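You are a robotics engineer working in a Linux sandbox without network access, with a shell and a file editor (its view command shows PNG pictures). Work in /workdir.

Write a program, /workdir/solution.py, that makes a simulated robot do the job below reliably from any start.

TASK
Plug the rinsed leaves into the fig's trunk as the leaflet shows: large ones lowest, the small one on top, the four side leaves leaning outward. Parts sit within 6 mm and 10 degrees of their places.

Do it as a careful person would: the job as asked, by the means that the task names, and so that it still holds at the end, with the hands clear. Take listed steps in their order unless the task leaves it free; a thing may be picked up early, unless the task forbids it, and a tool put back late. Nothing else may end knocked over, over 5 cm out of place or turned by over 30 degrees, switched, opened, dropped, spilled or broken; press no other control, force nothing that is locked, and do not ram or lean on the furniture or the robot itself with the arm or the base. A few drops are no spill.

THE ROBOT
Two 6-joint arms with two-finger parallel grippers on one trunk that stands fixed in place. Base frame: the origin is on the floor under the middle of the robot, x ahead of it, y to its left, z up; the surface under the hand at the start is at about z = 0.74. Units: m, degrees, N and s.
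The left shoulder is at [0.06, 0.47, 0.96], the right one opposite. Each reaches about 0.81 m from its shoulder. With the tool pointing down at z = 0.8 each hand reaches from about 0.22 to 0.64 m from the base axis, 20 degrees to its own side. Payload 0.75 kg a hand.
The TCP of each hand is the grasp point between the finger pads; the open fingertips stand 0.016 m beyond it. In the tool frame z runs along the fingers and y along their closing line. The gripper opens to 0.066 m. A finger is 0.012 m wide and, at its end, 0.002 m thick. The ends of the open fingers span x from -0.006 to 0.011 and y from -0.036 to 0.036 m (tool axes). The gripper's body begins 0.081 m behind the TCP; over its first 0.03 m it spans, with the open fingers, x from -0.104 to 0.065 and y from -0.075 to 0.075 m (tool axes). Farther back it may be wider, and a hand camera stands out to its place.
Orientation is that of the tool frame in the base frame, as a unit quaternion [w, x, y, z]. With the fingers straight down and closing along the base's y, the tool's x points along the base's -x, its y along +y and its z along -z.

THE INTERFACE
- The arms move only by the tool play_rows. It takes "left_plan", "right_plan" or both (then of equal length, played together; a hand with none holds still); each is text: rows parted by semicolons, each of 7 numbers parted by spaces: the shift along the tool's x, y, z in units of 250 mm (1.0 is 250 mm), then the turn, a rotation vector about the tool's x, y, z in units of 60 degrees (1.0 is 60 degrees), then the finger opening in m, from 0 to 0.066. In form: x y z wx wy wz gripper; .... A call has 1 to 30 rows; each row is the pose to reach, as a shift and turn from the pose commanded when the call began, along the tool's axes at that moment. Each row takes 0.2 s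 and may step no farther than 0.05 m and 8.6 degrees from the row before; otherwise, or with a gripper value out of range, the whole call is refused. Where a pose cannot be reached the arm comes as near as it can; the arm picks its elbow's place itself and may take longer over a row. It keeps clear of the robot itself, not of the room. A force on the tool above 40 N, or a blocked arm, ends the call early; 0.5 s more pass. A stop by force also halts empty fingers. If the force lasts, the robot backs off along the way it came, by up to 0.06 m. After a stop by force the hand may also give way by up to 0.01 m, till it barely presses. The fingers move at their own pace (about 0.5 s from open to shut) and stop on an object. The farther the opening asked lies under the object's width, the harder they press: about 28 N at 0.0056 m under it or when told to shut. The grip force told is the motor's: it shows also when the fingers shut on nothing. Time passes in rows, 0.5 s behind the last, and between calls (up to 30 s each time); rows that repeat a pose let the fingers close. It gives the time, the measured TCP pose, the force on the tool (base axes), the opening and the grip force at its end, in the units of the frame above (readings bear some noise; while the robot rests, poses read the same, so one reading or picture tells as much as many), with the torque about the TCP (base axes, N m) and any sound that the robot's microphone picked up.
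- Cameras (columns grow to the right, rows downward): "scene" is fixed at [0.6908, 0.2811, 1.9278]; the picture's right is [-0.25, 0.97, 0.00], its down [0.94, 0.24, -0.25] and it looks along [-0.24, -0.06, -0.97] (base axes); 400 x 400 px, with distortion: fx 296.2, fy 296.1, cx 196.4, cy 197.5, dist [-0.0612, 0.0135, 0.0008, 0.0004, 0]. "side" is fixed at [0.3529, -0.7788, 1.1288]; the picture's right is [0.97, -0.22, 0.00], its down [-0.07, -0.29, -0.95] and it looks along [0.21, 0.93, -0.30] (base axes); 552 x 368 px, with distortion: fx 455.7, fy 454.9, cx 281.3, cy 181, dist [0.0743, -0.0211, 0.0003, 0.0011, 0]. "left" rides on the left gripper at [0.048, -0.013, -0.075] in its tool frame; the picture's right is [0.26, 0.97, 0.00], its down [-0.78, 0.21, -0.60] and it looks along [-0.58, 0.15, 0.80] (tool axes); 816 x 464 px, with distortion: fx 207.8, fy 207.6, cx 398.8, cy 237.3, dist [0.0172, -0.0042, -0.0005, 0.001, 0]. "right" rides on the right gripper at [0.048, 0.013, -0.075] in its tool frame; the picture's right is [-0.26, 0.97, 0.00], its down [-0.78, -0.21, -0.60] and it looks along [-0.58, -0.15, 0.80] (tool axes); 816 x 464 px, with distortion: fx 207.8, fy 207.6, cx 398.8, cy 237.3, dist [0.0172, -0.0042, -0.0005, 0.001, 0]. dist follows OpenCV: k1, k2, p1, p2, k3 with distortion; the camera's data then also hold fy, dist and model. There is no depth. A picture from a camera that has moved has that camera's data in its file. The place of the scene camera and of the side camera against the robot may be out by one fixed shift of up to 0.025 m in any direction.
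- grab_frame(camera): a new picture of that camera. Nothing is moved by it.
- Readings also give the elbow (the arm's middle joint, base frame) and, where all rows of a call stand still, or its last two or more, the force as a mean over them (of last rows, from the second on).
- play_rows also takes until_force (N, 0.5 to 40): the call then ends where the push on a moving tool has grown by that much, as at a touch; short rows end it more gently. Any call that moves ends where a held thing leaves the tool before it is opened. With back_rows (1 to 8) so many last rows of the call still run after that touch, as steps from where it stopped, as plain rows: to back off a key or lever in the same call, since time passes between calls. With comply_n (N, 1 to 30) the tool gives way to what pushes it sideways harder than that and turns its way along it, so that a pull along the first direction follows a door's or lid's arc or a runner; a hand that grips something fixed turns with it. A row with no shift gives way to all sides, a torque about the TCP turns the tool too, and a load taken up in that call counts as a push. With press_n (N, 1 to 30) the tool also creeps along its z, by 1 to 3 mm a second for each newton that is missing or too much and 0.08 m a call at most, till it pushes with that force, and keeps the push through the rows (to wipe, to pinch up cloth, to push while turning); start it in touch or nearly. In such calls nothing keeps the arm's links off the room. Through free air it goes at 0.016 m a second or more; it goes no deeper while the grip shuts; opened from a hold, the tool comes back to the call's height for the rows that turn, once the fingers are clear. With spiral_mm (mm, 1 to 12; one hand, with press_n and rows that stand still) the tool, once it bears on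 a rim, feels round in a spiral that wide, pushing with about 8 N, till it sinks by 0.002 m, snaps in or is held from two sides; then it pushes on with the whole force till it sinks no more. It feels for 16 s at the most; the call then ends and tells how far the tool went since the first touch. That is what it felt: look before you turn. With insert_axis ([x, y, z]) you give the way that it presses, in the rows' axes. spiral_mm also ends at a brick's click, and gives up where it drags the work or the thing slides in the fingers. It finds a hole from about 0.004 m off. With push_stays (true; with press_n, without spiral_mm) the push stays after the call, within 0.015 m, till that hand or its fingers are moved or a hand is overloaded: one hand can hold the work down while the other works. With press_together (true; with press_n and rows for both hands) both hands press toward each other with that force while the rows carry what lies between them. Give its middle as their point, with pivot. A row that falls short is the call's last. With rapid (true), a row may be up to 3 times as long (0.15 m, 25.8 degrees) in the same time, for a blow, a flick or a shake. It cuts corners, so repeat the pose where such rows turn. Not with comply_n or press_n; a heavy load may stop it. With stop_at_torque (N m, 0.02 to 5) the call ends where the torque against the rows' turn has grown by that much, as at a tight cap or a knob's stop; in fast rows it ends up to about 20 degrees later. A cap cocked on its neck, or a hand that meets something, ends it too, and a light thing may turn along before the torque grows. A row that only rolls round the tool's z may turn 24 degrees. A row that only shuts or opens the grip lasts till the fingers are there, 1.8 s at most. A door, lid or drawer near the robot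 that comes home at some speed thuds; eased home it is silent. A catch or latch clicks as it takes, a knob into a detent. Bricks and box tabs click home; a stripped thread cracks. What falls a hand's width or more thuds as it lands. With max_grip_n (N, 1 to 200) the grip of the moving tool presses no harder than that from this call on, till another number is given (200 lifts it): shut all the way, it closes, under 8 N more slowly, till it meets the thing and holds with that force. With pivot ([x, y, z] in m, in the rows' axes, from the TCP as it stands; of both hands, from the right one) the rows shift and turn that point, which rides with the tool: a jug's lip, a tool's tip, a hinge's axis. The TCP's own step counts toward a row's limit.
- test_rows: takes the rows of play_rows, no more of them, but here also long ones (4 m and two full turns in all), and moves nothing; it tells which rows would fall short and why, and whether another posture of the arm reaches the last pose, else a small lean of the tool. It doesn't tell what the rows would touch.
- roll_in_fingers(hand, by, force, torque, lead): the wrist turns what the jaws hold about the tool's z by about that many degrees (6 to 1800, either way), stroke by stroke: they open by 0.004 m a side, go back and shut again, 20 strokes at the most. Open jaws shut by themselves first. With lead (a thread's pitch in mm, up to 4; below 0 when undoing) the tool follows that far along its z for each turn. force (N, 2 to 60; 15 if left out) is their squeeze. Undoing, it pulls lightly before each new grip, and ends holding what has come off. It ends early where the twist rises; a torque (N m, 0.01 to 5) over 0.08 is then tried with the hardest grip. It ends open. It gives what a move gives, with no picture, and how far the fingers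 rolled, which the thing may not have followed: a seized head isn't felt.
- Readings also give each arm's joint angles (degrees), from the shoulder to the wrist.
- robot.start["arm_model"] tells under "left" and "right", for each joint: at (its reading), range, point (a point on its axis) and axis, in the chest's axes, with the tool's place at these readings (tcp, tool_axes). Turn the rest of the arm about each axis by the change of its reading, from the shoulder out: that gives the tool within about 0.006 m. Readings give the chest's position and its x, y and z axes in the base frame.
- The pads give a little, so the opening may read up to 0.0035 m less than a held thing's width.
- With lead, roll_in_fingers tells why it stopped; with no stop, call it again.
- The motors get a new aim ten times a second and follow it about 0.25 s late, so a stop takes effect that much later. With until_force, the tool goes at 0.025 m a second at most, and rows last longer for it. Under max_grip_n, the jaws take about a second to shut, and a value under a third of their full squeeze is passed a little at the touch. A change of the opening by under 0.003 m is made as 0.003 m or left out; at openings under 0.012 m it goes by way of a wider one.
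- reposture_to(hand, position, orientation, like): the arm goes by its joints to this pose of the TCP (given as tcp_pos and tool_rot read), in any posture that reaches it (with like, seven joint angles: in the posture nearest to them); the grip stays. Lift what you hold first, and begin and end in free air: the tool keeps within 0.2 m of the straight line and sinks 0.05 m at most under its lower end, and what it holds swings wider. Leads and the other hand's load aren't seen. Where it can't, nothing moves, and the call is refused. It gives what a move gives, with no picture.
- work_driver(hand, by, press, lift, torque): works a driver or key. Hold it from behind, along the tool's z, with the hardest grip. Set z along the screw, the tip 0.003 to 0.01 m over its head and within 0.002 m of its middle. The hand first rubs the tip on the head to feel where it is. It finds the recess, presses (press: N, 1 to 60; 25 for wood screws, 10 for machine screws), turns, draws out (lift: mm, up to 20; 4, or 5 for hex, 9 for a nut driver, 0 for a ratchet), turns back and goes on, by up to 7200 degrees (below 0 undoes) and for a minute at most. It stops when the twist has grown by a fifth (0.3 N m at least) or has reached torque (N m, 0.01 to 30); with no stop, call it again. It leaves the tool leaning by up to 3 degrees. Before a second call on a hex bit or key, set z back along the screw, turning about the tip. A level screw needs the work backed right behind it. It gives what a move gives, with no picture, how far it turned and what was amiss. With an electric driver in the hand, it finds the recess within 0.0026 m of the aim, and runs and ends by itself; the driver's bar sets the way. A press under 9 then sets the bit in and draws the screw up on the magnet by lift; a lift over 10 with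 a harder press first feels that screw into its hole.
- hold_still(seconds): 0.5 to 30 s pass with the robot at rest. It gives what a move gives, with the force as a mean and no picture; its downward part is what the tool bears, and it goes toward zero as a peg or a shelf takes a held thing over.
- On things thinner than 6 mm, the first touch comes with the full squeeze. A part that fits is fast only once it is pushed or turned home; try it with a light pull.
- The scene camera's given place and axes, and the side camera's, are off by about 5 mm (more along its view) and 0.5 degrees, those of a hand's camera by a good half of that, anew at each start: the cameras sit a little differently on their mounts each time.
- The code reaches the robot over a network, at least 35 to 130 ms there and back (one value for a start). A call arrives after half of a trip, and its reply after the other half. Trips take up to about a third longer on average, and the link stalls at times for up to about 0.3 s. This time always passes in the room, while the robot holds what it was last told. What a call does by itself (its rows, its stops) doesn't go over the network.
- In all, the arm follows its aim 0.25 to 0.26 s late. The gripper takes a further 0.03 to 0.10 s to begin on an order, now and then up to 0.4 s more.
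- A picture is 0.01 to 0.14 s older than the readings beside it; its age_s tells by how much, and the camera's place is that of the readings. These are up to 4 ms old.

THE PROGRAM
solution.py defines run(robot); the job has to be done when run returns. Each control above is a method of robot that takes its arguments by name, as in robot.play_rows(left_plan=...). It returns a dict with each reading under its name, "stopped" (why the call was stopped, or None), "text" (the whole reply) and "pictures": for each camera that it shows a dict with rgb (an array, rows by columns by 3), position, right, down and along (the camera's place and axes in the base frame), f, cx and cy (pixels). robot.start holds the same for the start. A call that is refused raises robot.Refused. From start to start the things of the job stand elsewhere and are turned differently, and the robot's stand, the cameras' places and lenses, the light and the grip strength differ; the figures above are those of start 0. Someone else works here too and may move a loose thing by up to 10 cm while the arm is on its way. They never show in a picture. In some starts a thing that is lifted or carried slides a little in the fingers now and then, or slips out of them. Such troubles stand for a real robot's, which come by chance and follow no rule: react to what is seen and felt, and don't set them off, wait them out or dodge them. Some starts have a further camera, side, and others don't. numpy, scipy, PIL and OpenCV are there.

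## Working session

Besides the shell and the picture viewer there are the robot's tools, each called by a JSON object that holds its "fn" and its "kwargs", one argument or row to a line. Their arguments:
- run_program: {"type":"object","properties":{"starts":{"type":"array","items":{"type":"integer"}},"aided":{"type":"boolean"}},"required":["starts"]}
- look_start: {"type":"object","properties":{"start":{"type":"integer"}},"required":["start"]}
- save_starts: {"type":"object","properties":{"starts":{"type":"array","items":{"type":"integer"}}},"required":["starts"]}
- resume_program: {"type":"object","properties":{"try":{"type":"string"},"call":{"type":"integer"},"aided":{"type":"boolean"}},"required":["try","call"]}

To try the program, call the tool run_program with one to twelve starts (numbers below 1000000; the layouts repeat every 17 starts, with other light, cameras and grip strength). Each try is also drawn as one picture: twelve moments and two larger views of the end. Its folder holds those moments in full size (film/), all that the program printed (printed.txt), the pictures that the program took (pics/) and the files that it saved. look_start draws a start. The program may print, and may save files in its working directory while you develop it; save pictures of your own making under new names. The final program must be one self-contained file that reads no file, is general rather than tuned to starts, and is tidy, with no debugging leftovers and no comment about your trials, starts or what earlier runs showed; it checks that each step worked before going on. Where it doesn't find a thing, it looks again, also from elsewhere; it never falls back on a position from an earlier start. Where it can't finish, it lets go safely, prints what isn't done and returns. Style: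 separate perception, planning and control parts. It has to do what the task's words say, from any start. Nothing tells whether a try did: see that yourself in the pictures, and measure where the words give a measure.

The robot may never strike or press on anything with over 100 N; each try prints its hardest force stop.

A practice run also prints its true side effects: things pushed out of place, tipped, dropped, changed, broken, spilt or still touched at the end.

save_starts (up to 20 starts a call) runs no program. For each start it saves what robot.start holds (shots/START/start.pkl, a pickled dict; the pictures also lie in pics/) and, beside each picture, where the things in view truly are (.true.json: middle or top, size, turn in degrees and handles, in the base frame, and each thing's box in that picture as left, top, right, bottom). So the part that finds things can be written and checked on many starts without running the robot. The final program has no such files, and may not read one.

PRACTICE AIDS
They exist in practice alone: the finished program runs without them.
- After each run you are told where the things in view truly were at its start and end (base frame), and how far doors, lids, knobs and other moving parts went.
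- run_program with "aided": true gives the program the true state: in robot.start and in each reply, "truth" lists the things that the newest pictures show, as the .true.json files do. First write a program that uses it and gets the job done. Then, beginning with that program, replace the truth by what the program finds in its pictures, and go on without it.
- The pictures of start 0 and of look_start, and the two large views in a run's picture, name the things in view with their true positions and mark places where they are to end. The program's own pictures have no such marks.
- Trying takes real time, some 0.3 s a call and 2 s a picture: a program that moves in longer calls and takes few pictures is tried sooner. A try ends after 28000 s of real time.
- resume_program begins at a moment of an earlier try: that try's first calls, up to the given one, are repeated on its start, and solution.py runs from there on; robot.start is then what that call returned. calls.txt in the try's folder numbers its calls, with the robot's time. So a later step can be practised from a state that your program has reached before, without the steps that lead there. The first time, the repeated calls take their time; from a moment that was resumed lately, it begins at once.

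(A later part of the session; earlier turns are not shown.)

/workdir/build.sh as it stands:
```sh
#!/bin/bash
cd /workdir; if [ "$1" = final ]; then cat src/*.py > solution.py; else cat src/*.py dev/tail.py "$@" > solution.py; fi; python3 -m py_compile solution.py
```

```bash
cd /workdir && cat src/g_work.py; cat dev/tail.py dev/ed.py dev/lg.sh dev/tr3.py
```

```text
# ==================================================================== control: the job

class Worker:
    """Does the job step by step, and checks each step with the cameras and the fingers."""

    MOST_STEPS, MOST_TRIES = 40, 8  # in all, and for one thing

    def __init__(self, robot):
        self.robot, self.world = robot, World()
        self.arms, self.mounts = {}, {}
        self.home, self.tries = None, collections.Counter()  # home is where the pot stood before it was carried off
        for name, camera in self.world.cameras.items():
            T = Picture(robot.start["pictures"][name]).pose
            if name in HANDS:
                self.arms[name] = Arm(robot, name, self.world, self.arms)
                self.mounts[name] = inv(tool_pose(robot.start, name)) @ T
                self.world.place(camera, self.world.hands[name], self.mounts[name], spread(3, 0.4))
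            else:
                self.world.place(camera, None, T, spread(15, 0.6))

    # ---------------------------------------------------------------- looking

    def picture(self, name):
        picture = Picture(self.robot.grab_frame(camera=name)["pictures"][name])
        if name in HANDS:
            self.arms[name].sharpen(picture.pose @ inv(self.mounts[name]), 0.2 * DEG)
            for body in (self.world.hands[name], *self.world.riders(self.world.hands[name])):
                self.world.loosen(body, spread(0.2, 0.15))
        return picture

    def look(self, name, *bodies, **terms):
        """Corrects the estimates of the bodies by a new picture. Returns those that it showed."""
        picture = self.picture(name)
        return [body for body in bodies if self.world.fit(name, picture, body, **terms)]

    def watch(self, names, *bodies, **terms):
        """Looks at the bodies with these cameras; each must show in one of them."""
        hands, seen = self.world.hands, []
        for name in names:
            others = [hands[other] for other in names if other != name and self.world.pot not in bodies]
            seen += self.look(name, *bodies, *others, **terms)
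        for body in bodies:
            if body not in seen:
                raise Trouble(f"the {body.name} is not where it was expected")

    def view(self, name, points, nearest, **wishes):
        """Brings an empty hand to where its camera sees these points. Returns whether there is such a place."""
        if self.world.riders(self.world.hands[name]) or (T := plan_view(self.world, name, points, nearest, **wishes)) is None:
            return False
        path = Room(self.world, name, WIDE).route(self.arms[name].q, self.arms[name].posture(T))
        if path:
            self.arms[name].follow(path, 30 * MM, WIDE)
        return bool(path)

    def set_up(self):
        """Finds out from its own fingers how each camera sits, and brings the hands out of the way."""
        for name, arm in self.arms.items():
            for opening in (WIDE, NARROW):
                arm.grip(opening)
                self.look(name, arm.hand, least=0.5)
        waiting = list(HANDS)
        for shift in np.array([[0, 0, 0], [0, 0, 0], [0, 0, 50], [40, 0, 0], [40, 0, 80]]) * MM:
            for name in list(waiting):
                with contextlib.suppress(Trouble):
                    self.arms[name].reposture(pose(shift) @ rest_pose(name))
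                    waiting.remove(name)
        if waiting:
            raise Trouble(f"the {waiting[0]} arm cannot take up its working posture")

    def survey(self):
        """Checks that the pot and the blocks are where they were, and seeks them where they are not."""
        world, picture = self.world, self.picture("scene")
        bodies = [world.pot] + [block for block in world.blocks if block not in world.lost or world.riders(block)]
        if missing := [body for body in bodies if body in world.lost or world.fit("scene", picture, body, 0.55) is False]:
            if any([self.rest(name) for name in HANDS]):
                picture = self.picture("scene")
        for body in missing:
            if body not in world.lost and world.fit("scene", picture, body, 0.55):
                continue
            if not world.seek("scene", picture, body, [0.5, 0], [0.27, 0.5]) and (body is world.pot or world.riders(body)):
                self.search(body, [])
        if np.isinf(world.limit):
            world.limit = max(body.pose[0, 3] for body in bodies) + 0.13
            middle = np.mean([block.pose[1, 3] for block in world.blocks])
            for leaf in world.leaves:
                leaf.hand = "left" if leaf.parent.pose[1, 3] > middle else "right"

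    def search(self, body, spots):
        """Seeks a lost thing with the hand cameras: first at these spots, then all over the table."""
        world = self.world
        nearest = 0.19 if body in world.leaves else 0.36
        for x, y, *_ in spots[:3] + list(itertools.product((0.45, 0.28, 0.6), (0, 0.2, -0.2, 0.38, -0.38))):
            spot = np.array([x, y, TABLE + 15 * MM])
            for name in HANDS if y > 0 else HANDS[::-1]:
                if self.view(name, corners(spot, [30 * MM, 30 * MM, 0]), nearest, pitches=(45, 85)):
                    picture = self.picture(name)
                    centres, reach = (world.strays(name, picture)[:2], 0.04) if body in world.leaves else ([spot], 0.13)
                    if any(world.seek(name, picture, body, centre, [reach, reach]) for centre in centres):
                        return
                    self.rest(name)
                    break
        raise Trouble(f"the {body.name} is nowhere to be seen")

    # ---------------------------------------------------------------- moving

    def travel(self, name, T, opening=None):
        """Moves a hand through free air; the other hand makes way if it has to."""
        arm, other = self.arms[name], other_hand(name)
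        goal = arm.posture(T)
        for last_try in (False, True):
            room = Room(self.world, name, opening)
            path = room.route(arm.q, goal) if room.clearance(goal) > (MM if last_try else 12 * MM) else None
            if path:
                return arm.follow(path, 30 * MM, opening)
            if not last_try and not self.world.riders(self.world.hands[other]):
                self.rest(other)
        raise Trouble(f"there is no free way for the {name} arm")

    def rest(self, name):
        """Brings a hand out of the way. Returns whether it had to move."""
        arm = self.arms[name]
        if np.less(gap(arm.hand.pose, rest_pose(name)), (40 * MM, 15 * DEG)).all():
            return False
        path = Room(self.world, name).route(arm.q, arm.posture(rest_pose(name)))
        if not path:
            raise Trouble(f"there is no free way back for the {name} arm")
        arm.follow(path, 30 * MM)
        return True

    def take(self, name, body, G, opening, cameras, landmark):
        """Brings the fingers round a body at the grip G, guided by pictures of a landmark, and shuts them."""
        arm = self.arms[name]
        self.travel(name, backed(body.pose @ G, STANDOFF), opening)
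        for way in (35 * MM, 16 * MM, 0):
            self.watch(cameras, landmark, least=0.5 if way > 20 * MM else 0.4, afar=way > 20 * MM)
            arm.glide(backed(body.pose @ G, way))
            arm.settle(backed(body.pose @ G, way), PAD, spread(2, 2.5))
        for _ in range(3):
            self.watch(cameras, landmark, least=0.3)
            if not arm.settle(body.pose @ G, PAD, spread(1.3, 1.8)):
                break
        arm.grip(0)
        if not arm.holds():
            self.let_go(name, opening, STANDOFF)
            if body in self.world.leaves and not self.world.holder(body) and not self.look(name, body, least=0.5):
                self.world.lose(body)
            raise Trouble(f"the {name} hand missed the {body.name}")
        self.world.place(body, arm.hand, inv(arm.hand.pose) @ body.pose, spread(1.5, 3))

    def let_go(self, name, opening, way):
        arm = self.arms[name]
        T = arm.hand.pose
        arm.grip(opening)
        arm.glide(backed(T, way / 2), 6 * MM)
        arm.glide(backed(T, way))

    def withdraw(self, name):
        """Gets a hand out of wherever a failed step has left it."""
        world, arm = self.world, self.arms[name]
        for leaf in world.riders(arm.hand):
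            if not arm.holds():
                world.lose(leaf)
        if not world.riders(arm.hand) and arm.asked < NARROW:
            arm.grip(NARROW)
        room, T = Room(world, name), arm.hand.pose
        if room.least([T]) < 15 * MM:
            ways = [[backed(T, way * MM) for way in (8, 20, 35, 60)], [raised(T, way * MM) for way in (8, 20, 30, 45)],
                    [raised(T, 20 * MM), *(backed(raised(T, 30 * MM), way * MM) for way in (0, 20, 60))]]
            ways = [way for way in ways if arm.hand.ease(way) > 0]
            for goal in max(ways, key=lambda way: sum(min(room.least([T]), 10 * MM) for T in way), default=[])[1::2]:
                arm.glide(goal, 6 * MM, free=False)
        self.rest(name)
        arm.reposture(rest_pose(name))

    def recover(self):
        for name in sorted(HANDS, key=lambda name: len(self.world.riders(self.world.hands[name]))) * 2:
            with contextlib.suppress(Trouble):
                self.withdraw(name)

    # ---------------------------------------------------------------- the steps of the job

    def carry_pot(self, holds, goal):
        """Lifts the pot a little by its top socket, and sets it down at the goal."""
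        world, pot = self.world, self.world.pot
        _, (_, name, G) = plan_carrying(world, holds, goal)
        arm = self.arms[name]
        self.rest(other_hand(name))
        self.take(name, pot, G, AJAR, [name], pot)
        self.home = pot.pose if self.home is None else self.home
        start, goal = arm.hand.pose, goal @ inv(pot.local)
        try:
            for rise in np.arange(16, 44, 4) * MM:
                arm.glide(raised(start, rise), free=False)
                if arm.hand.pose[2, 3] > start[2, 3] + 2 * MM:
                    break
            arm.glide(raised(goal, rise), 8 * MM, free=False)
            arm.glide(raised(arm.hand.pose, start[2, 3] - arm.hand.pose[2, 3] - 2 * MM), 4 * MM, free=False)
        finally:
            world.stand(pot, pot.pose, 6, 4)
            self.let_go(name, AJAR, STANDOFF)
        self.watch([name], pot, least=0.5)

    def bring_pot_near(self, waiting):
        """Carries the pot, if need be, to where the arms reach the sockets of these leaves, or of the first few."""
        world, pot = self.world, self.world.pot
        for leaves in (waiting[:count] for count in range(len(waiting), 0, -1)):
            if (present := workability(world, leaves, pot.pose)) > 0.4:
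                return
            holds = pot_holds(world)
            merit, goal = plan_workplace(world, leaves, pot.pose if self.home is None else self.home, holds)
            if merit > (0.5 if leaves[1:] else max(present, 0)):
                return self.carry_pot(holds, goal)

    def draw(self, leaf, G):
        """Draws a leaf out of its block with this grip."""
        world, name, arm, block, hole = self.world, leaf.hand, self.arms[leaf.hand], leaf.parent, leaf.local
        self.take(name, leaf, G, NARROW + 4 * MM, [name], block)
        start = arm.hand.pose
        arm.glide(raised(start, PEG + 15 * MM), 5 * MM)
        picture = self.picture(name)
        world.fit(name, picture, leaf)
        if world.fit(name, picture, block) is False and arm.holds():
            arm.glide(start, 4 * MM, free=False)
            world.place(leaf, block, hole, spread(0, 0))
            world.stand(block, block.pose, 8, 8)
            self.let_go(name, NARROW + 4 * MM, STANDOFF)
            raise Trouble(f"the {leaf.name} did not come out of its hole")

    def pick_up(self, leaf):
        """Picks a leaf up from wherever it lies, with either hand."""
        world = self.world
        if not leaf.parent:
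            world.lose(leaf)
            self.search(leaf, world.strays("scene", self.picture("scene")))
        merit, option = plan_picking(world, leaf)
        if merit <= 0:
            raise Trouble(f"the {leaf.name} lies out of reach")
        _, name, G, plugger = option
        self.take(name, leaf, G, NARROW + 4 * MM, [name], leaf)
        leaf.hand = plugger
        self.arms[name].glide(raised(self.arms[name].hand.pose, 50 * MM), 6 * MM)
        world.loosen(leaf, spread(2, 8))
        self.watch([name], leaf)

    def lay_down(self, leaf):
        """Lays a leaf on the table, or lets go of it where it is if there is no way there."""
        world, name = self.world, self.world.holder(leaf)
        with contextlib.suppress(Trouble):
            merit, T = plan_laying(world, leaf)
            if merit > 0:
                self.travel(name, raised(T, STANDOFF))
                self.arms[name].glide(T)
        world.place(leaf, None, leaf.pose, spread(10, 20))
        with contextlib.suppress(Trouble):
            self.arms[name].grip(AJAR)

    def hand_over(self, leaf, grips):
        """Passes a leaf to the other hand, which takes it with one of these grips."""
        giver = self.world.holder(leaf)
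        if not grips:
            self.lay_down(leaf)
            raise Trouble(f"the grip on the {leaf.name} left no room for the other hand")
        merit, option = plan_meeting(self.world, leaf, giver, grips)
        if merit <= 0:
            raise Trouble(f"there is no room to pass the {leaf.name} from hand to hand")
        self.travel(giver, option[0] @ inv(leaf.local))
        self.take(other_hand(giver), leaf, option[1], NARROW + 2 * MM, HANDS, leaf)
        self.let_go(giver, NARROW + 4 * MM, STANDOFF)
        self.watch(HANDS, leaf)

    def regrip(self, leaf, seats):
        """Passes a leaf to and fro until the hand that is to plug it in has a grip that serves. Returns the seat."""
        world, pot = self.world, self.world.pot
        for _ in range(5):
            if world.holder(leaf) != leaf.hand:
                wanted = [(merit, G) for merit, G in plugging_grips(leaf.size) if sharing(leaf, [G])]
                merit, option = plan_plugging(world, leaf, seats, pot.pose, wanted, []) if wanted else (0, None)
                self.hand_over(leaf, [option[2]] if merit > 0 else sharing(leaf, [G for _, G in DRAWING_GRIPS]))
                continue
            seat = max(seats, key=lambda seat: grip_merit(world, leaf, seat))
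            if grip_merit(world, leaf, seat) > 0.2:
                return seat
            self.hand_over(leaf, sharing(leaf, PEG_GRIPS[0]) or sharing(leaf, PEG_GRIPS[1]))
        raise Trouble(f"no grip on the {leaf.name} serves for plugging it in")

    def line_up(self, leaf, seat):
        """Carries a leaf over its socket and has the other hand watch. Returns the cameras that see the socket."""
        world, pot, name, helper = self.world, self.world.pot, leaf.hand, other_hand(leaf.hand)
        self.travel(name, plugging_poses(pot.pose @ seat @ inv(leaf.local))[0])
< truncated lines 291-298 >
...orld.cameras[name].pose[:3, 3])
        helped = any(self.view(helper, mouth, nearest, across=across) for nearest in (0.12, 0.12, 0.18, 0.18, 0.24))
        return [name, helper] if helped else [name]

    def enter(self, leaf, seat, cameras):
        """Dips the peg into the socket's mouth; after misses it aims off against them, and along a widening spiral."""
        world, pot, arm = self.world, self.world.pot, self.arms[leaf.hand]

        def tip():
            return apply(inv(pot.pose @ seat) @ leaf.pose, -UP * PEG)

        bias = np.zeros(3)
        for misses in range(9):
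            spiral = rot(UP * misses * 137 * DEG) @ AHEAD * max(misses - 2, 0) ** 0.5 * MM
            for _ in range(3):
                self.watch(cameras, pot, leaf)
                point, aim = apply(leaf.local, -UP * PEG), pot.pose @ seat @ pose(bias + spiral + UP * PEG) @ inv(leaf.local)
                poised = arm.dipped(arm.posture(aim), point, -np.clip(tip()[2], 3 * MM, 4.5 * MM))
                if not arm.settle(arm.hand.links(poised)[0], point, spread([0.75, 0.75, 2.5], 3)):
                    break
            arm.follow([arm.dipped(arm.q, point, tip()[2] + 7 * MM)], 3 * MM, free=False)
            world.loosen(pot, spread([1, 1, 0.1], 0.4))
            world.loosen(leaf, spread(0.4, 1.5))
            self.watch(cameras, pot, leaf)
            if tip()[2] < -1.5 * MM and length(tip()[:2]) < 2.5 * MM:
                return
            bias = np.clip(0.7 * bias - 0.5 * (tip() - spiral), -1.5 * MM, 1.5 * MM) * [1, 1, 0]
            arm.follow([arm.dipped(arm.q, point, tip()[2] - 5 * MM)], 5 * MM, free=False)
        raise Trouble(f"the peg of the {leaf.name} does not find its socket")

    def push_home(self, leaf, seat, cameras):
        """Pushes a peg that has entered its socket all the way down, lets go, and looks how the leaf sits."""
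        world, pot, arm = self.world, self.world.pot, self.arms[leaf.hand]
        goal = pot.pose @ seat @ inv(leaf.local)
        for push in (3, 8, 14):
            arm.glide(raised(goal, -push * MM), 3 * MM, free=False)
            if arm.hand.pose[2, 3] < goal[2, 3] + 1.2 * MM:
                break
        arm.glide(arm.hand.pose)
        world.place(leaf, pot, seat, spread([0.4, 0.4, 3], 3))
        world.stand(pot, pot.pose, 2, 2)
        self.let_go(leaf.hand, NARROW, STANDOFF)
        if not [name for name in cameras if leaf in self.look(name, pot, leaf, least=0.5)]:
            self.inspect([leaf])

    def inspect(self, leaves):
        """Looks at leaves on the trunk from up to three places each; one that shows from none of them has fallen."""
        world, pot = self.world, self.world.pot
        for leaf in leaves:
            points = apply(leaf.pose, leaf.shape.cloud[::40])
            for name in (leaf.hand, other_hand(leaf.hand), leaf.hand):
                if self.view(name, points, 0.18) and leaf in self.look(name, pot, leaf, least=0.5):
                    break
            else:
                if not self.look("scene", leaf, least=0.5):
                    world.lose(leaf)

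    def plant(self, leaf):
        """Does what is still needed to get a leaf into its socket."""
        world, pot = self.world, self.world.pot
        if leaf.parent is pot:
            seat = world.seat_of(leaf)
            merit, option = plan_plugging(world, leaf, [seat], pot.pose, away=[])
            if merit <= 0:
                raise Trouble(f"the {leaf.name} sits badly and is out of reach")
            self.take(leaf.hand, leaf, option[2], NARROW, [leaf.hand], pot)
            return self.push_home(leaf, seat, [leaf.hand])
        if not leaf.parent:
            return self.pick_up(leaf)
        waiting = [leaf] + [other for other in self.pending() if other is not leaf and other.parent is not pot]
        self.bring_pot_near(waiting)
        merit, seats = plan_seats(world, [other for other in waiting if other.size == leaf.size], pot.pose)
        seats = seats[:1] if seats[1:] and merit > 0.2 else free_seats(world, leaf.size)
        if leaf.parent in world.blocks:
            merit, option = plan_drawing(world, leaf, pot.pose, seats)
            if merit <= 0:
                return self.pick_up(leaf)
            self.draw(leaf, option[1])
        seat = self.regrip(leaf, seats)
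        cameras = self.line_up(leaf, seat)
        self.enter(leaf, seat, cameras)
        self.push_home(leaf, seat, cameras)

    def push_pot(self, name, T, way):
        """Pushes the pot along the table, cradled between the tips of the open fingers."""
        world, pot, arm = self.world, self.world.pot, self.arms[name]
        held = inv(pot.pose) @ T
        self.rest(other_hand(name))
        self.travel(name, backed(T, STANDOFF), WIDE)
        for distance in (30 * MM, 8 * MM):
            self.watch([name], pot, least=0.5, afar=distance > 20 * MM)
            arm.glide(backed(pot.pose @ held, distance))
        start = arm.hand.pose
        try:
            arm.glide(pose(way) @ pot.pose @ held, 5 * MM, free=False)
        finally:
            world.stand(pot, pose(arm.hand.pose[:3, 3] - start[:3, 3] - unit(way) * 8 * MM) @ pot.pose, 6, 8)
        arm.glide(backed(arm.hand.pose, STANDOFF))
        self.watch([name], pot, least=0.5)

    def put_pot_back(self):
        """Pushes the pot toward its first place; it is carried where it has to be turned as well."""
        world = self.world
        if astray(world.pot.pose, self.home)[1] < 15 * DEG and (push := plan_push(world, self.home)):
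            return self.push_pot(*push)
        holds = pot_holds(world)
        merit, goal = plan_workplace(world, [], self.home, holds)
        if merit <= 0:
            raise Trouble("the pot can be neither pushed nor carried back")
        self.carry_pot(holds, goal)

    def undone(self):
        return [leaf for leaf in self.world.leaves if not self.world.is_seated(leaf)]

    def pending(self):
        return [leaf for leaf in self.undone() if self.tries[leaf] < self.MOST_TRIES]

    def pot_is_back(self):
        return self.home is None or np.less(astray(self.world.pot.pose, self.home), (40 * MM, 22 * DEG)).all()

    def advance(self):
        """Does the next step of the job. Returns whether nothing was left to do."""
        world = self.world
        self.survey()
        held = next(filter(world.holder, world.leaves), None)
        if held and held not in self.pending():
            self.lay_down(held)
            self.recover()
        elif self.pending():
            leaf = held or self.pending()[0]
            self.tries[leaf] += 1
            self.plant(leaf)
        elif not self.pot_is_back() and self.tries[world.pot] < self.MOST_TRIES:
            self.tries[world.pot] += 1
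            self.put_pot_back()
        else:
            for name in HANDS:
                self.rest(name)
            seen = self.look("scene", *world.riders(world.pot), least=0.5)
            self.inspect([leaf for leaf in world.riders(world.pot) if leaf not in seen or leaf in self.undone()])
            return not self.pending()
        return False

    def leave(self):
        """Lays down whatever is still in a hand, and brings the hands clear."""
        for leaf in filter(self.world.holder, self.world.leaves):
            self.lay_down(leaf)
        self.recover()

    def work(self):
        self.set_up()
        for _ in range(self.MOST_STEPS):
            try:
                if self.advance():
                    return
            except (Trouble, np.linalg.LinAlgError) as trouble:
                print(f"Trying again: {trouble}.")
                self.recover()


def run(robot):
    worker = Worker(robot)
    try:
        worker.work()
    except Trouble as trouble:
        print(f"Giving up: {trouble}.")
    finally:
        worker.leave()
        for leaf in worker.undone():
            print(f"Not done: the {leaf.name} is not plugged in.")
        if not worker.pot_is_back():
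            print("Not done: the pot is not back at its place.")


# ---- development logging
import pickle,time,traceback,re
np.set_printoptions(precision=2,suppress=True,linewidth=220)
U6=np.repeat([1e3,1/DEG],3); LOG=[]; MOVES=[]; ST={'n':0,'calls':0,'t':0}
class Spy:
    def __init__(s,r): s.r=r; s.start=r.start; s.Refused=r.Refused
    def __getattr__(s,k):
        def f(**a):
            rep=getattr(s.r,k)(**a); ST['calls']+=1; ST['t']=rep.get('t',ST['t']); ST['rep']=rep
            if rep.get('stopped') or 'short' in rep['text']: print('   !!',ST['calls'],rep['stopped'],'|',re.sub(r'\w+_(tool_rot|ft_torque|elbow|grip_force): .*','',rep['text']).replace('\n',' ')[:900])
            return rep
        return f
def _wrap(cls,name,pre=None,post=None):
    f=getattr(cls,name)
    def g(s,*a,**k):
        c=pre(s,*a,**k) if pre else None; r=f(s,*a,**k)
        if post: post(s,c,r,*a,**k)
        return r
    setattr(cls,name,g)
def _pic(s,c,r,name):
    if name in HANDS:
        cam=inv(s.arms[name].chain.tool(s.arms[name].q))@r.pose; dd=step_of(inv(ST.setdefault('m'+name,cam))@cam)*U6
        pass
    ST['n']+=1; d=dict(ST['rep']['pictures'][name]); d['rgb']=cv2.imencode('.png',d['rgb'])[1]
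    LOG.append(dict(n=ST['n'],name=name,pic=d,truth=ST['rep'].get('truth'),call=ST['calls'],q={h:a.q for h,a in s.arms.items()},fits=[],state=_state(s.world)))
def _state(W): return dict(P=W.covariance.copy(),lost=[b.name for b in W.lost],b=[(b.parent.name if b.parent else None,b.local.copy(),getattr(b,'errors',None),getattr(b,'readings',None),getattr(b,'hand',None)) for b in W.bodies],open={h:a.opening for h,a in ST['W'].arms.items()})
_wrap(Worker,'picture',post=_pic)
def _ref(s,c,r,T,cov,st): ST['ref']=ST.get('ref',[])+[(s.count,r[2],r[0],float(r[0]@np.linalg.solve(cov,r[0])),s.project(T@nudge(r[0]))[0],np.sqrt(np.diag(r[1])))]
_wrap(Outline,'refine',post=_ref)
def _fit(s,c,r,name,pic,b,least=.4,afar=False):
    fs=ST.get('ref'); f=fs and fs[0]; w=False
    for g,lead in zip((fs or [])[1:],[x[2] for x in s.doubts(b,afar)]):
        if g[1]>max(f[1]+lead,.6): f=g; w=True
    e=LOG[-1]; e['fits'].append((b.name,r,f,inv(s.cameras[name].pose)@b.pose)); e['after']=_state(s)
    print('   #%d %s sees %s: %s'%(ST['n'],name[0],b.name[:11],r)+(' n%d s%.2f%s m%.0f %s'%(f[0],f[1],' WIDE(%.2f)'%fs[0][1] if w else '',f[3],np.round(f[2]*U6,1)) if f else ''))
_wrap(World,'fit',pre=lambda *a,**k:ST.pop('ref',None),post=_fit)
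def _nm(x): return x.name if isinstance(x,Body) else x if isinstance(x,str) else ''
for _n in 'set_up survey carry_pot push_pot draw hand_over line_up enter push_home inspect search take let_go travel view rest withdraw plant recover pick_up put_pot_back leave'.split():
    if hasattr(Worker,_n): _wrap(Worker,_n,pre=lambda s,*a,_n=_n,**k:print('%s[c%d t%.0f r%.0f cpu%.0f] %s %s'%(' ' if _n in('take','let_go','travel','rest','view','withdraw') else '',ST['calls'],ST['t'],time.time()-ST['t0'],time.process_time(),_n,' '.join(filter(None,map(_nm,a)))),flush=True))
def _fol(s,c,r,path,*a,**k): MOVES.append((s.name,c,path,s.q,s.aim,k.get('free',a[2] if len(a)>2 else True)))
_wrap(Arm,'follow',pre=lambda s,*a,**k:s.q,post=_fol)
def _err(s,T): return np.round(np.r_[(s.hand.pose[:3,3]-T[:3,3])*1e3,gap(s.hand.pose,T)[1]/DEG],1)
_wrap(Arm,'glide',post=lambda s,c,r,T,*a,**k:print('    glide',s.name[0],_err(s,T),'F',np.round(ST['rep'][s.name+'_ft_force'])))
_wrap(Arm,'settle',pre=lambda s,T,*a,**k:(ST['calls'],_err(s,T)),post=lambda s,c,r,T,*a,**k:ST['calls']>c[0] and print('    settle',c[1],'x%d'%(ST['calls']-c[0]),_err(s,T)))
_wrap(Arm,'grip',post=lambda s,c,r,o:print('    grip',s.name[0],o,'->',s.opening))
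def _watch(s,c,r,names,*bs,**k):
    W=s.world
    for b in bs:
        if b in W.leaves:
            if W.pot in bs:
                seat=min(SEATS[b.size],key=lambda T:gap(W.pot.pose@T,b.pose)[1]); print('    in seat',np.round(step_of(inv(W.pot.pose@seat)@b.pose)*U6,1),'tip',np.round(apply(inv(W.pot.pose@seat)@b.pose,-UP*PEG)*1e3,1),'pot tilt %.1f'%(np.arccos(min(1,W.pot.pose[2,2]))/DEG))
            elif b.parent in W.hands.values():
                G=inv(b.local); print('    held az %.0f pitch %.0f roll %.0f pad'%(bearing(G[:3,2])/DEG,-np.arcsin(G[2,2])/DEG,np.arcsin(G[2,1])/DEG),np.round(apply(G,PAD)*1e3,1))
_wrap(Worker,'watch',post=_watch)
def _restore(w,path,n):
    e=[e for e in pickle.load(open(path,'rb'))['log'] if e['n']==n][0]; S=e['after']; W=w.world; by={b.name:b for b in W.bodies}
    W.covariance=S['P']; W.lost={by[k] for k in S['lost']}
    for b,(p,l,er,rd,h) in zip(W.bodies,S['b']):
        b.parent,b.local=by.get(p),l
        if er is not None: b.errors,b.readings=er,rd
        if h: b.hand=h
    for a in w.arms.values(): a.read(w.robot.start)
import builtins
_OUT=open('trace.txt','w'); _SUM=[]
def print(*a,**k):
    t=' '.join(map(str,a)); _OUT.write(t+'\n'); _OUT.flush()
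    if not t.startswith((' ','[')): builtins.print(('#%d '%ST['n'])+t[:600])
def run(robot):
    ST['t0']=time.time(); w=ST['W']=Worker(Spy(robot))
    try: (globals().get('trial') or Worker.work)(w); w.leave()
    except Trouble as e: print('TROUBLE',e,[f.name for f in traceback.extract_tb(e.__traceback__) if f.name!='g'])
    except Exception: traceback.print_exc(file=__import__('sys').stdout)
    print('undone',[l.name for l in w.undone()],'back',w.pot_is_back(),w.home is not None and np.round(np.array(astray(w.world.pot.pose,w.home))/[MM,DEG]),'END calls',ST['calls'],'pics',ST['n'],'t',ST['t'],'real',round(time.time()-ST['t0']),'cpu',round(time.process_time()))
    pickle.dump(dict(log=LOG,moves=MOVES),open('log.pkl','wb'))
import os; os.chdir('/workdir')
def sub(p,a,b):
    s=open(p).read(); assert a in s,(p,a); open(p,'w').write(s.replace(a,b))
def cut(p,a,b,new):
    s=open(p).read(); i=s.index(a); j=s.index(b,i) if b else len(s); open(p,'w').write(s[:i]+new+s[j:])
A,B,C,D,E,F,G=['src/'+n for n in sorted(os.listdir('src')) if n.endswith('.py')][:7]
#!/bin/bash
# lg.sh RUN START FROM-PATTERN [lines]
f=runs/$(printf %03d $1)_start$2/trace.txt
awk -v p="$3" '$0~p{f=1} f' $f | sed 's/ sd\[.*//; s/  */ /g; s/\[ /[/g; s/ sees / /; s/-0\. /0 /g; s/\b0\. /0 /g; s/\. / /g; s/True/T/; s/False/F/' | cut -c1-120 | head -${4:-60}
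def trial(w):
    W=w.world; rg=np.random.default_rng(int(w.robot.start['left_tcp_pos'][0]*1e4)); done=set(); f=Arm.follow; cnt={}
    def follow(s,path,pace,opening=None,free=True):
        r=W.riders(s.hand)
        if r and s.holds() and r[0] not in done and pace>20*MM and (d:=gap(s.chain.tool(s.q),s.chain.tool(path[0]))[0])>.04:
            k=cnt[r[0]]=cnt.get(r[0],rg.integers(0,3 if r[0].size!='small' else 2)+1)-1
            if k<=0:
                done.add(r[0]); sh=min(1,rg.uniform(.04,.12)/d); f(s,[s.q+(path[0]-s.q)*sh],pace,opening,free)
                print('DROP',r[0].name,np.round(r[0].pose[:3,3],3)); s.grip(AJAR); s.grip(0); raise Trouble('slipped out')
        f(s,path,pace,opening,free)
    Arm.follow=follow; Worker.MOST_TRIES=6
    w.work()
```

```bash
cd /workdir && sed -n 286,300p src/g_work.py; grep -n -v '^ ' runs/029_start44/trace.txt | cut -c1-140 | head -40; dev/lg.sh 29 44 DROP 90
```

```text
    def line_up(self, leaf, seat):
        """Carries a leaf over its socket and has the other hand watch. Returns the cameras that see the socket."""
        world, pot, name, helper = self.world, self.world.pot, leaf.hand, other_hand(leaf.hand)
        self.travel(name, plugging_poses(pot.pose @ seat @ inv(leaf.local))[0])
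        for way, rise in ((25 * MM, 12 * MM), (0, 8 * MM)):
            self.watch([name], pot, least=0.5, afar=way > 0)
            self.look(name, leaf)
            if grip_merit(world, leaf, seat) <= 0:
                raise Trouble(f"the grip on the {leaf.name} no longer serves")
            self.arms[name].glide(backed(raised(pot.pose @ seat @ inv(leaf.local), PEG + rise), way))
        mouth = apply(pot.pose @ seat, corners([0, 0, 4 * MM], [3 * MM, 3 * MM, 10 * MM]))
        across = unit(mouth.mean(0) - world.cameras[name].pose[:3, 3])
        helped = any(self.view(helper, mouth, nearest, across=across) for nearest in (0.12, 0.12, 0.18, 0.18, 0.24))
        return [name, helper] if helped else [name]
1:[c0 t0 r1 cpu2] set_up 
10:[c10 t16 r12 cpu2] survey 
16:[c11 t16 r27 cpu12] plant large leaf of the long block
17:[c11 t16 r45 cpu21] carry_pot 
43:[c34 t77 r87 cpu22] draw large leaf of the long block
59:[c47 t95 r104 cpu24] hand_over large leaf of the long block
108:[c73 t126 r144 cpu28] hand_over large leaf of the long block
145:[c92 t148 r176 cpu31] line_up large leaf of the long block
147:DROP large leaf of the long block [ 0.37 -0.01  1.03]
150:Trying again: slipped out.
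151:[c95 t160 r182 cpu31] recover 
160:[c101 t173 r192 cpu32] survey 
164:[c102 t173 r193 cpu32] plant large leaf of the long block
165:[c102 t173 r193 cpu32] line_up large leaf of the long block
169:Trying again: the grip on the large leaf of the long block no longer serves.
170:[c105 t178 r199 cpu33] recover 
179:[c110 t186 r205 cpu33] survey 
183:[c111 t186 r206 cpu33] plant large leaf of the long block
184:[c111 t186 r206 cpu33] hand_over large leaf of the long block
188:Trying again: the grip on the large leaf of the long block left no room for the other hand.
189:[c114 t198 r216 cpu33] recover 
200:[c121 t212 r224 cpu34] survey 
204:[c122 t212 r225 cpu34] plant large leaf of the long block
205:[c122 t212 r225 cpu34] pick_up large leaf of the long block
206:[c123 t212 r226 cpu34] search large leaf of the long block
224:Trying again: the large leaf of the long block is not where it was expected.
225:[c139 t269 r263 cpu42] recover 
236:[c148 t289 r273 cpu42] survey 
240:[c149 t289 r274 cpu42] plant large leaf of the long block
241:[c149 t289 r274 cpu42] pick_up large leaf of the long block
242:[c150 t289 r275 cpu42] search large leaf of the long block
278:[c181 t374 r337 cpu53] survey 
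282:[c182 t374 r338 cpu54] plant large leaf of the long block
283:[c182 t374 r338 cpu54] hand_over large leaf of the long block
332:[c207 t403 r381 cpu59] hand_over large leaf of the long block
370:[c229 t441 r425 cpu63] line_up large leaf of the long block
379:[c238 t462 r449 cpu65] enter large leaf of the long block
396:[c247 t468 r463 cpu67] push_home large leaf of the long block
407:[c254 t479 r475 cpu68] survey 
411:[c255 t479 r476 cpu69] plant large leaf of the short block
DROP large leaf of the long block [0.37 -0.01 1.03]
 grip l 0.026000000000000002 -> 0.0262
 grip l 0 -> 0.0038
Trying again: slipped out.
[c95 t160 r182 cpu31] recover 
 [c95 t160 r182 cpu31] withdraw right
 [c95 t160 r182 cpu31] rest right
 [c97 t168 r188 cpu32] withdraw left
 [c97 t168 r188 cpu32] rest left
 [c99 t172 r191 cpu32] withdraw right
 [c99 t172 r191 cpu32] rest right
 [c100 t173 r191 cpu32] withdraw left
 [c100 t173 r191 cpu32] rest left
[c101 t173 r192 cpu32] survey 
 #41 s pot: T n113 s0.65 m1 [6 0.2 0.2 0 0 -0.4]
 #41 s long block: T n183 s0.92 m2 [0.5 -0.2 -0.2 0 0 0 ]
 #41 s short block: T n176 s0.94 m0 [0.2 -0.4 -0.3 0 -0.1 0 ]
[c102 t173 r193 cpu32] plant large leaf of the long block
[c102 t173 r193 cpu32] line_up large leaf of the long block
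 [c102 t173 r193 cpu32] travel left
 #42 l pot: T n361 s0.94 m1 [3.9 -3.6 2.6 -0.8 -1 -0.6]
 #43 l large leaf : T n85 s0.61 WIDE(0.37) m4 [2.4 3 4.8 -3.1 1.5 -3.3]
Trying again: the grip on the large leaf of the long block no longer serves.
[c105 t178 r199 cpu33] recover 
 [c105 t178 r199 cpu33] withdraw right
 [c105 t178 r199 cpu33] rest right
 [c106 t179 r200 cpu33] withdraw left
 [c106 t179 r200 cpu33] rest left
 [c108 t184 r204 cpu33] withdraw right
 [c108 t184 r204 cpu33] rest right
 [c109 t185 r205 cpu33] withdraw left
 [c109 t185 r205 cpu33] rest left
[c110 t186 r205 cpu33] survey 
 #44 s pot: T n113 s0.60 m0 [0.1 0 0.1 0 0 0.1]
 #44 s long block: T n180 s0.90 m0 [0.1 -0.1 0 0 0 0 ]
 #44 s short block: T n174 s0.90 m0 [0.1 -0.2 -0.1 0 -0.1 0 ]
[c111 t186 r206 cpu33] plant large leaf of the long block
[c111 t186 r206 cpu33] hand_over large leaf of the long block
 [c111 t186 r206 cpu33] travel left
 glide l [0 1.3 -0.6 0.3] F [-2 0 4.]
 grip l 0.026000000000000002 -> 0.0259
Trying again: the grip on the large leaf of the long block left no room for the other hand.
[c114 t198 r216 cpu33] recover 
 [c114 t198 r216 cpu33] withdraw left
 glide l [1.2 -0.6 1.1 0.1] F [1 0 -6.]
 glide l [-0.3 -0.3 0.3 0.2] F [1 -1 -6.]
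 [c116 t203 r219 cpu34] rest left
 [c118 t210 r223 cpu34] withdraw right
 [c118 t210 r223 cpu34] rest right
 [c119 t210 r223 cpu34] withdraw left
 [c119 t210 r223 cpu34] rest left
 [c120 t211 r224 cpu34] withdraw right
 [c120 t211 r224 cpu34] rest right
[c121 t212 r224 cpu34] survey 
 #45 s pot: T n114 s0.62 m0 [0 0 0 0 0 0.1]
 #45 s long block: T n193 s0.90 m0 [0.1 -0.1 0.1 0 0 0 ]
 #45 s short block: T n176 s0.94 m0 [0.1 -0.1 -0.2 0 -0.1 0 ]
[c122 t212 r225 cpu34] plant large leaf of the long block
[c122 t212 r225 cpu34] pick_up large leaf of the long block
[c123 t212 r226 cpu34] search large leaf of the long block
 [c123 t212 r226 cpu34] view left
 #47 l large leaf : F n277 s0.20 m14 [-85.8 40.9 10.6 -12.6 2.6 -16.5]
 #47 l large leaf : F n116 s0.04 m14 [7.9 94.6 62.4 8.2 -6.2 -4.4]
 [c125 t216 r231 cpu36] rest left
 [c126 t221 r233 cpu36] view right
 #48 r large leaf : F n130 s0.31 m1 [14.1 5.6 -6.5 0.7 -5 -3.1]
 #48 r large leaf : F n93 s0.44 m1 [-1.5 8.6 4.5 3.6 4.6 3.9]
 [c129 t233 r241 cpu38] rest right
 [c131 t246 r246 cpu39] view left
 #49 l large leaf : F n41 s0.53 m11 [69.3 181.3 -0.8 5.2 2.6 -13.2]
 #49 l large leaf : F n145 s0.40 m8 [103.5 -62.1 -44.6 0.5 -2 8.3]
 [c133 t250 r251 cpu41] rest left
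 [c134 t256 r254 cpu41] view right
 #50 r large leaf : T n114 s0.62 m1 [-3.9 13.5 4.7 7.2 5.4 -4.2]
 [c136 t260 r258 cpu42] take left large leaf of the long block large leaf of the long block
 [c136 t260 r258 cpu42] travel left
 #51 l large leaf : F n110 s0.25 m6 [-12.8 61.6 6.2 -5.8 0.2 -5.2]
Trying again: the large leaf of the long block is not where it was expected.
[c139 t269 r263 cpu42] recover 
 [c139 t269 r263 cpu42] withdraw left
 glide l [-1 0.8 -1.8 0.5] F [0 -1 -4.]
 glide l [0.4 0.4 -3.3 0.6] F [1 -1 -4.]
 [c141 t274 r265 cpu42] rest left
 [c144 t284 r270 cpu42] withdraw right
 [c144 t284 r270 cpu42] rest right
 [c146 t288 r272 cpu42] withdraw left
 [c146 t288 r272 cpu42] rest left
 [c147 t288 r273 cpu42] withdraw right
 [c147 t288 r273 cpu42] rest right
[c148 t289 r273 cpu42] survey 
```

```bash
cd /workdir && ./build.sh && cp solution.py tmp/sol_030.py
```

```text
(no output)
```

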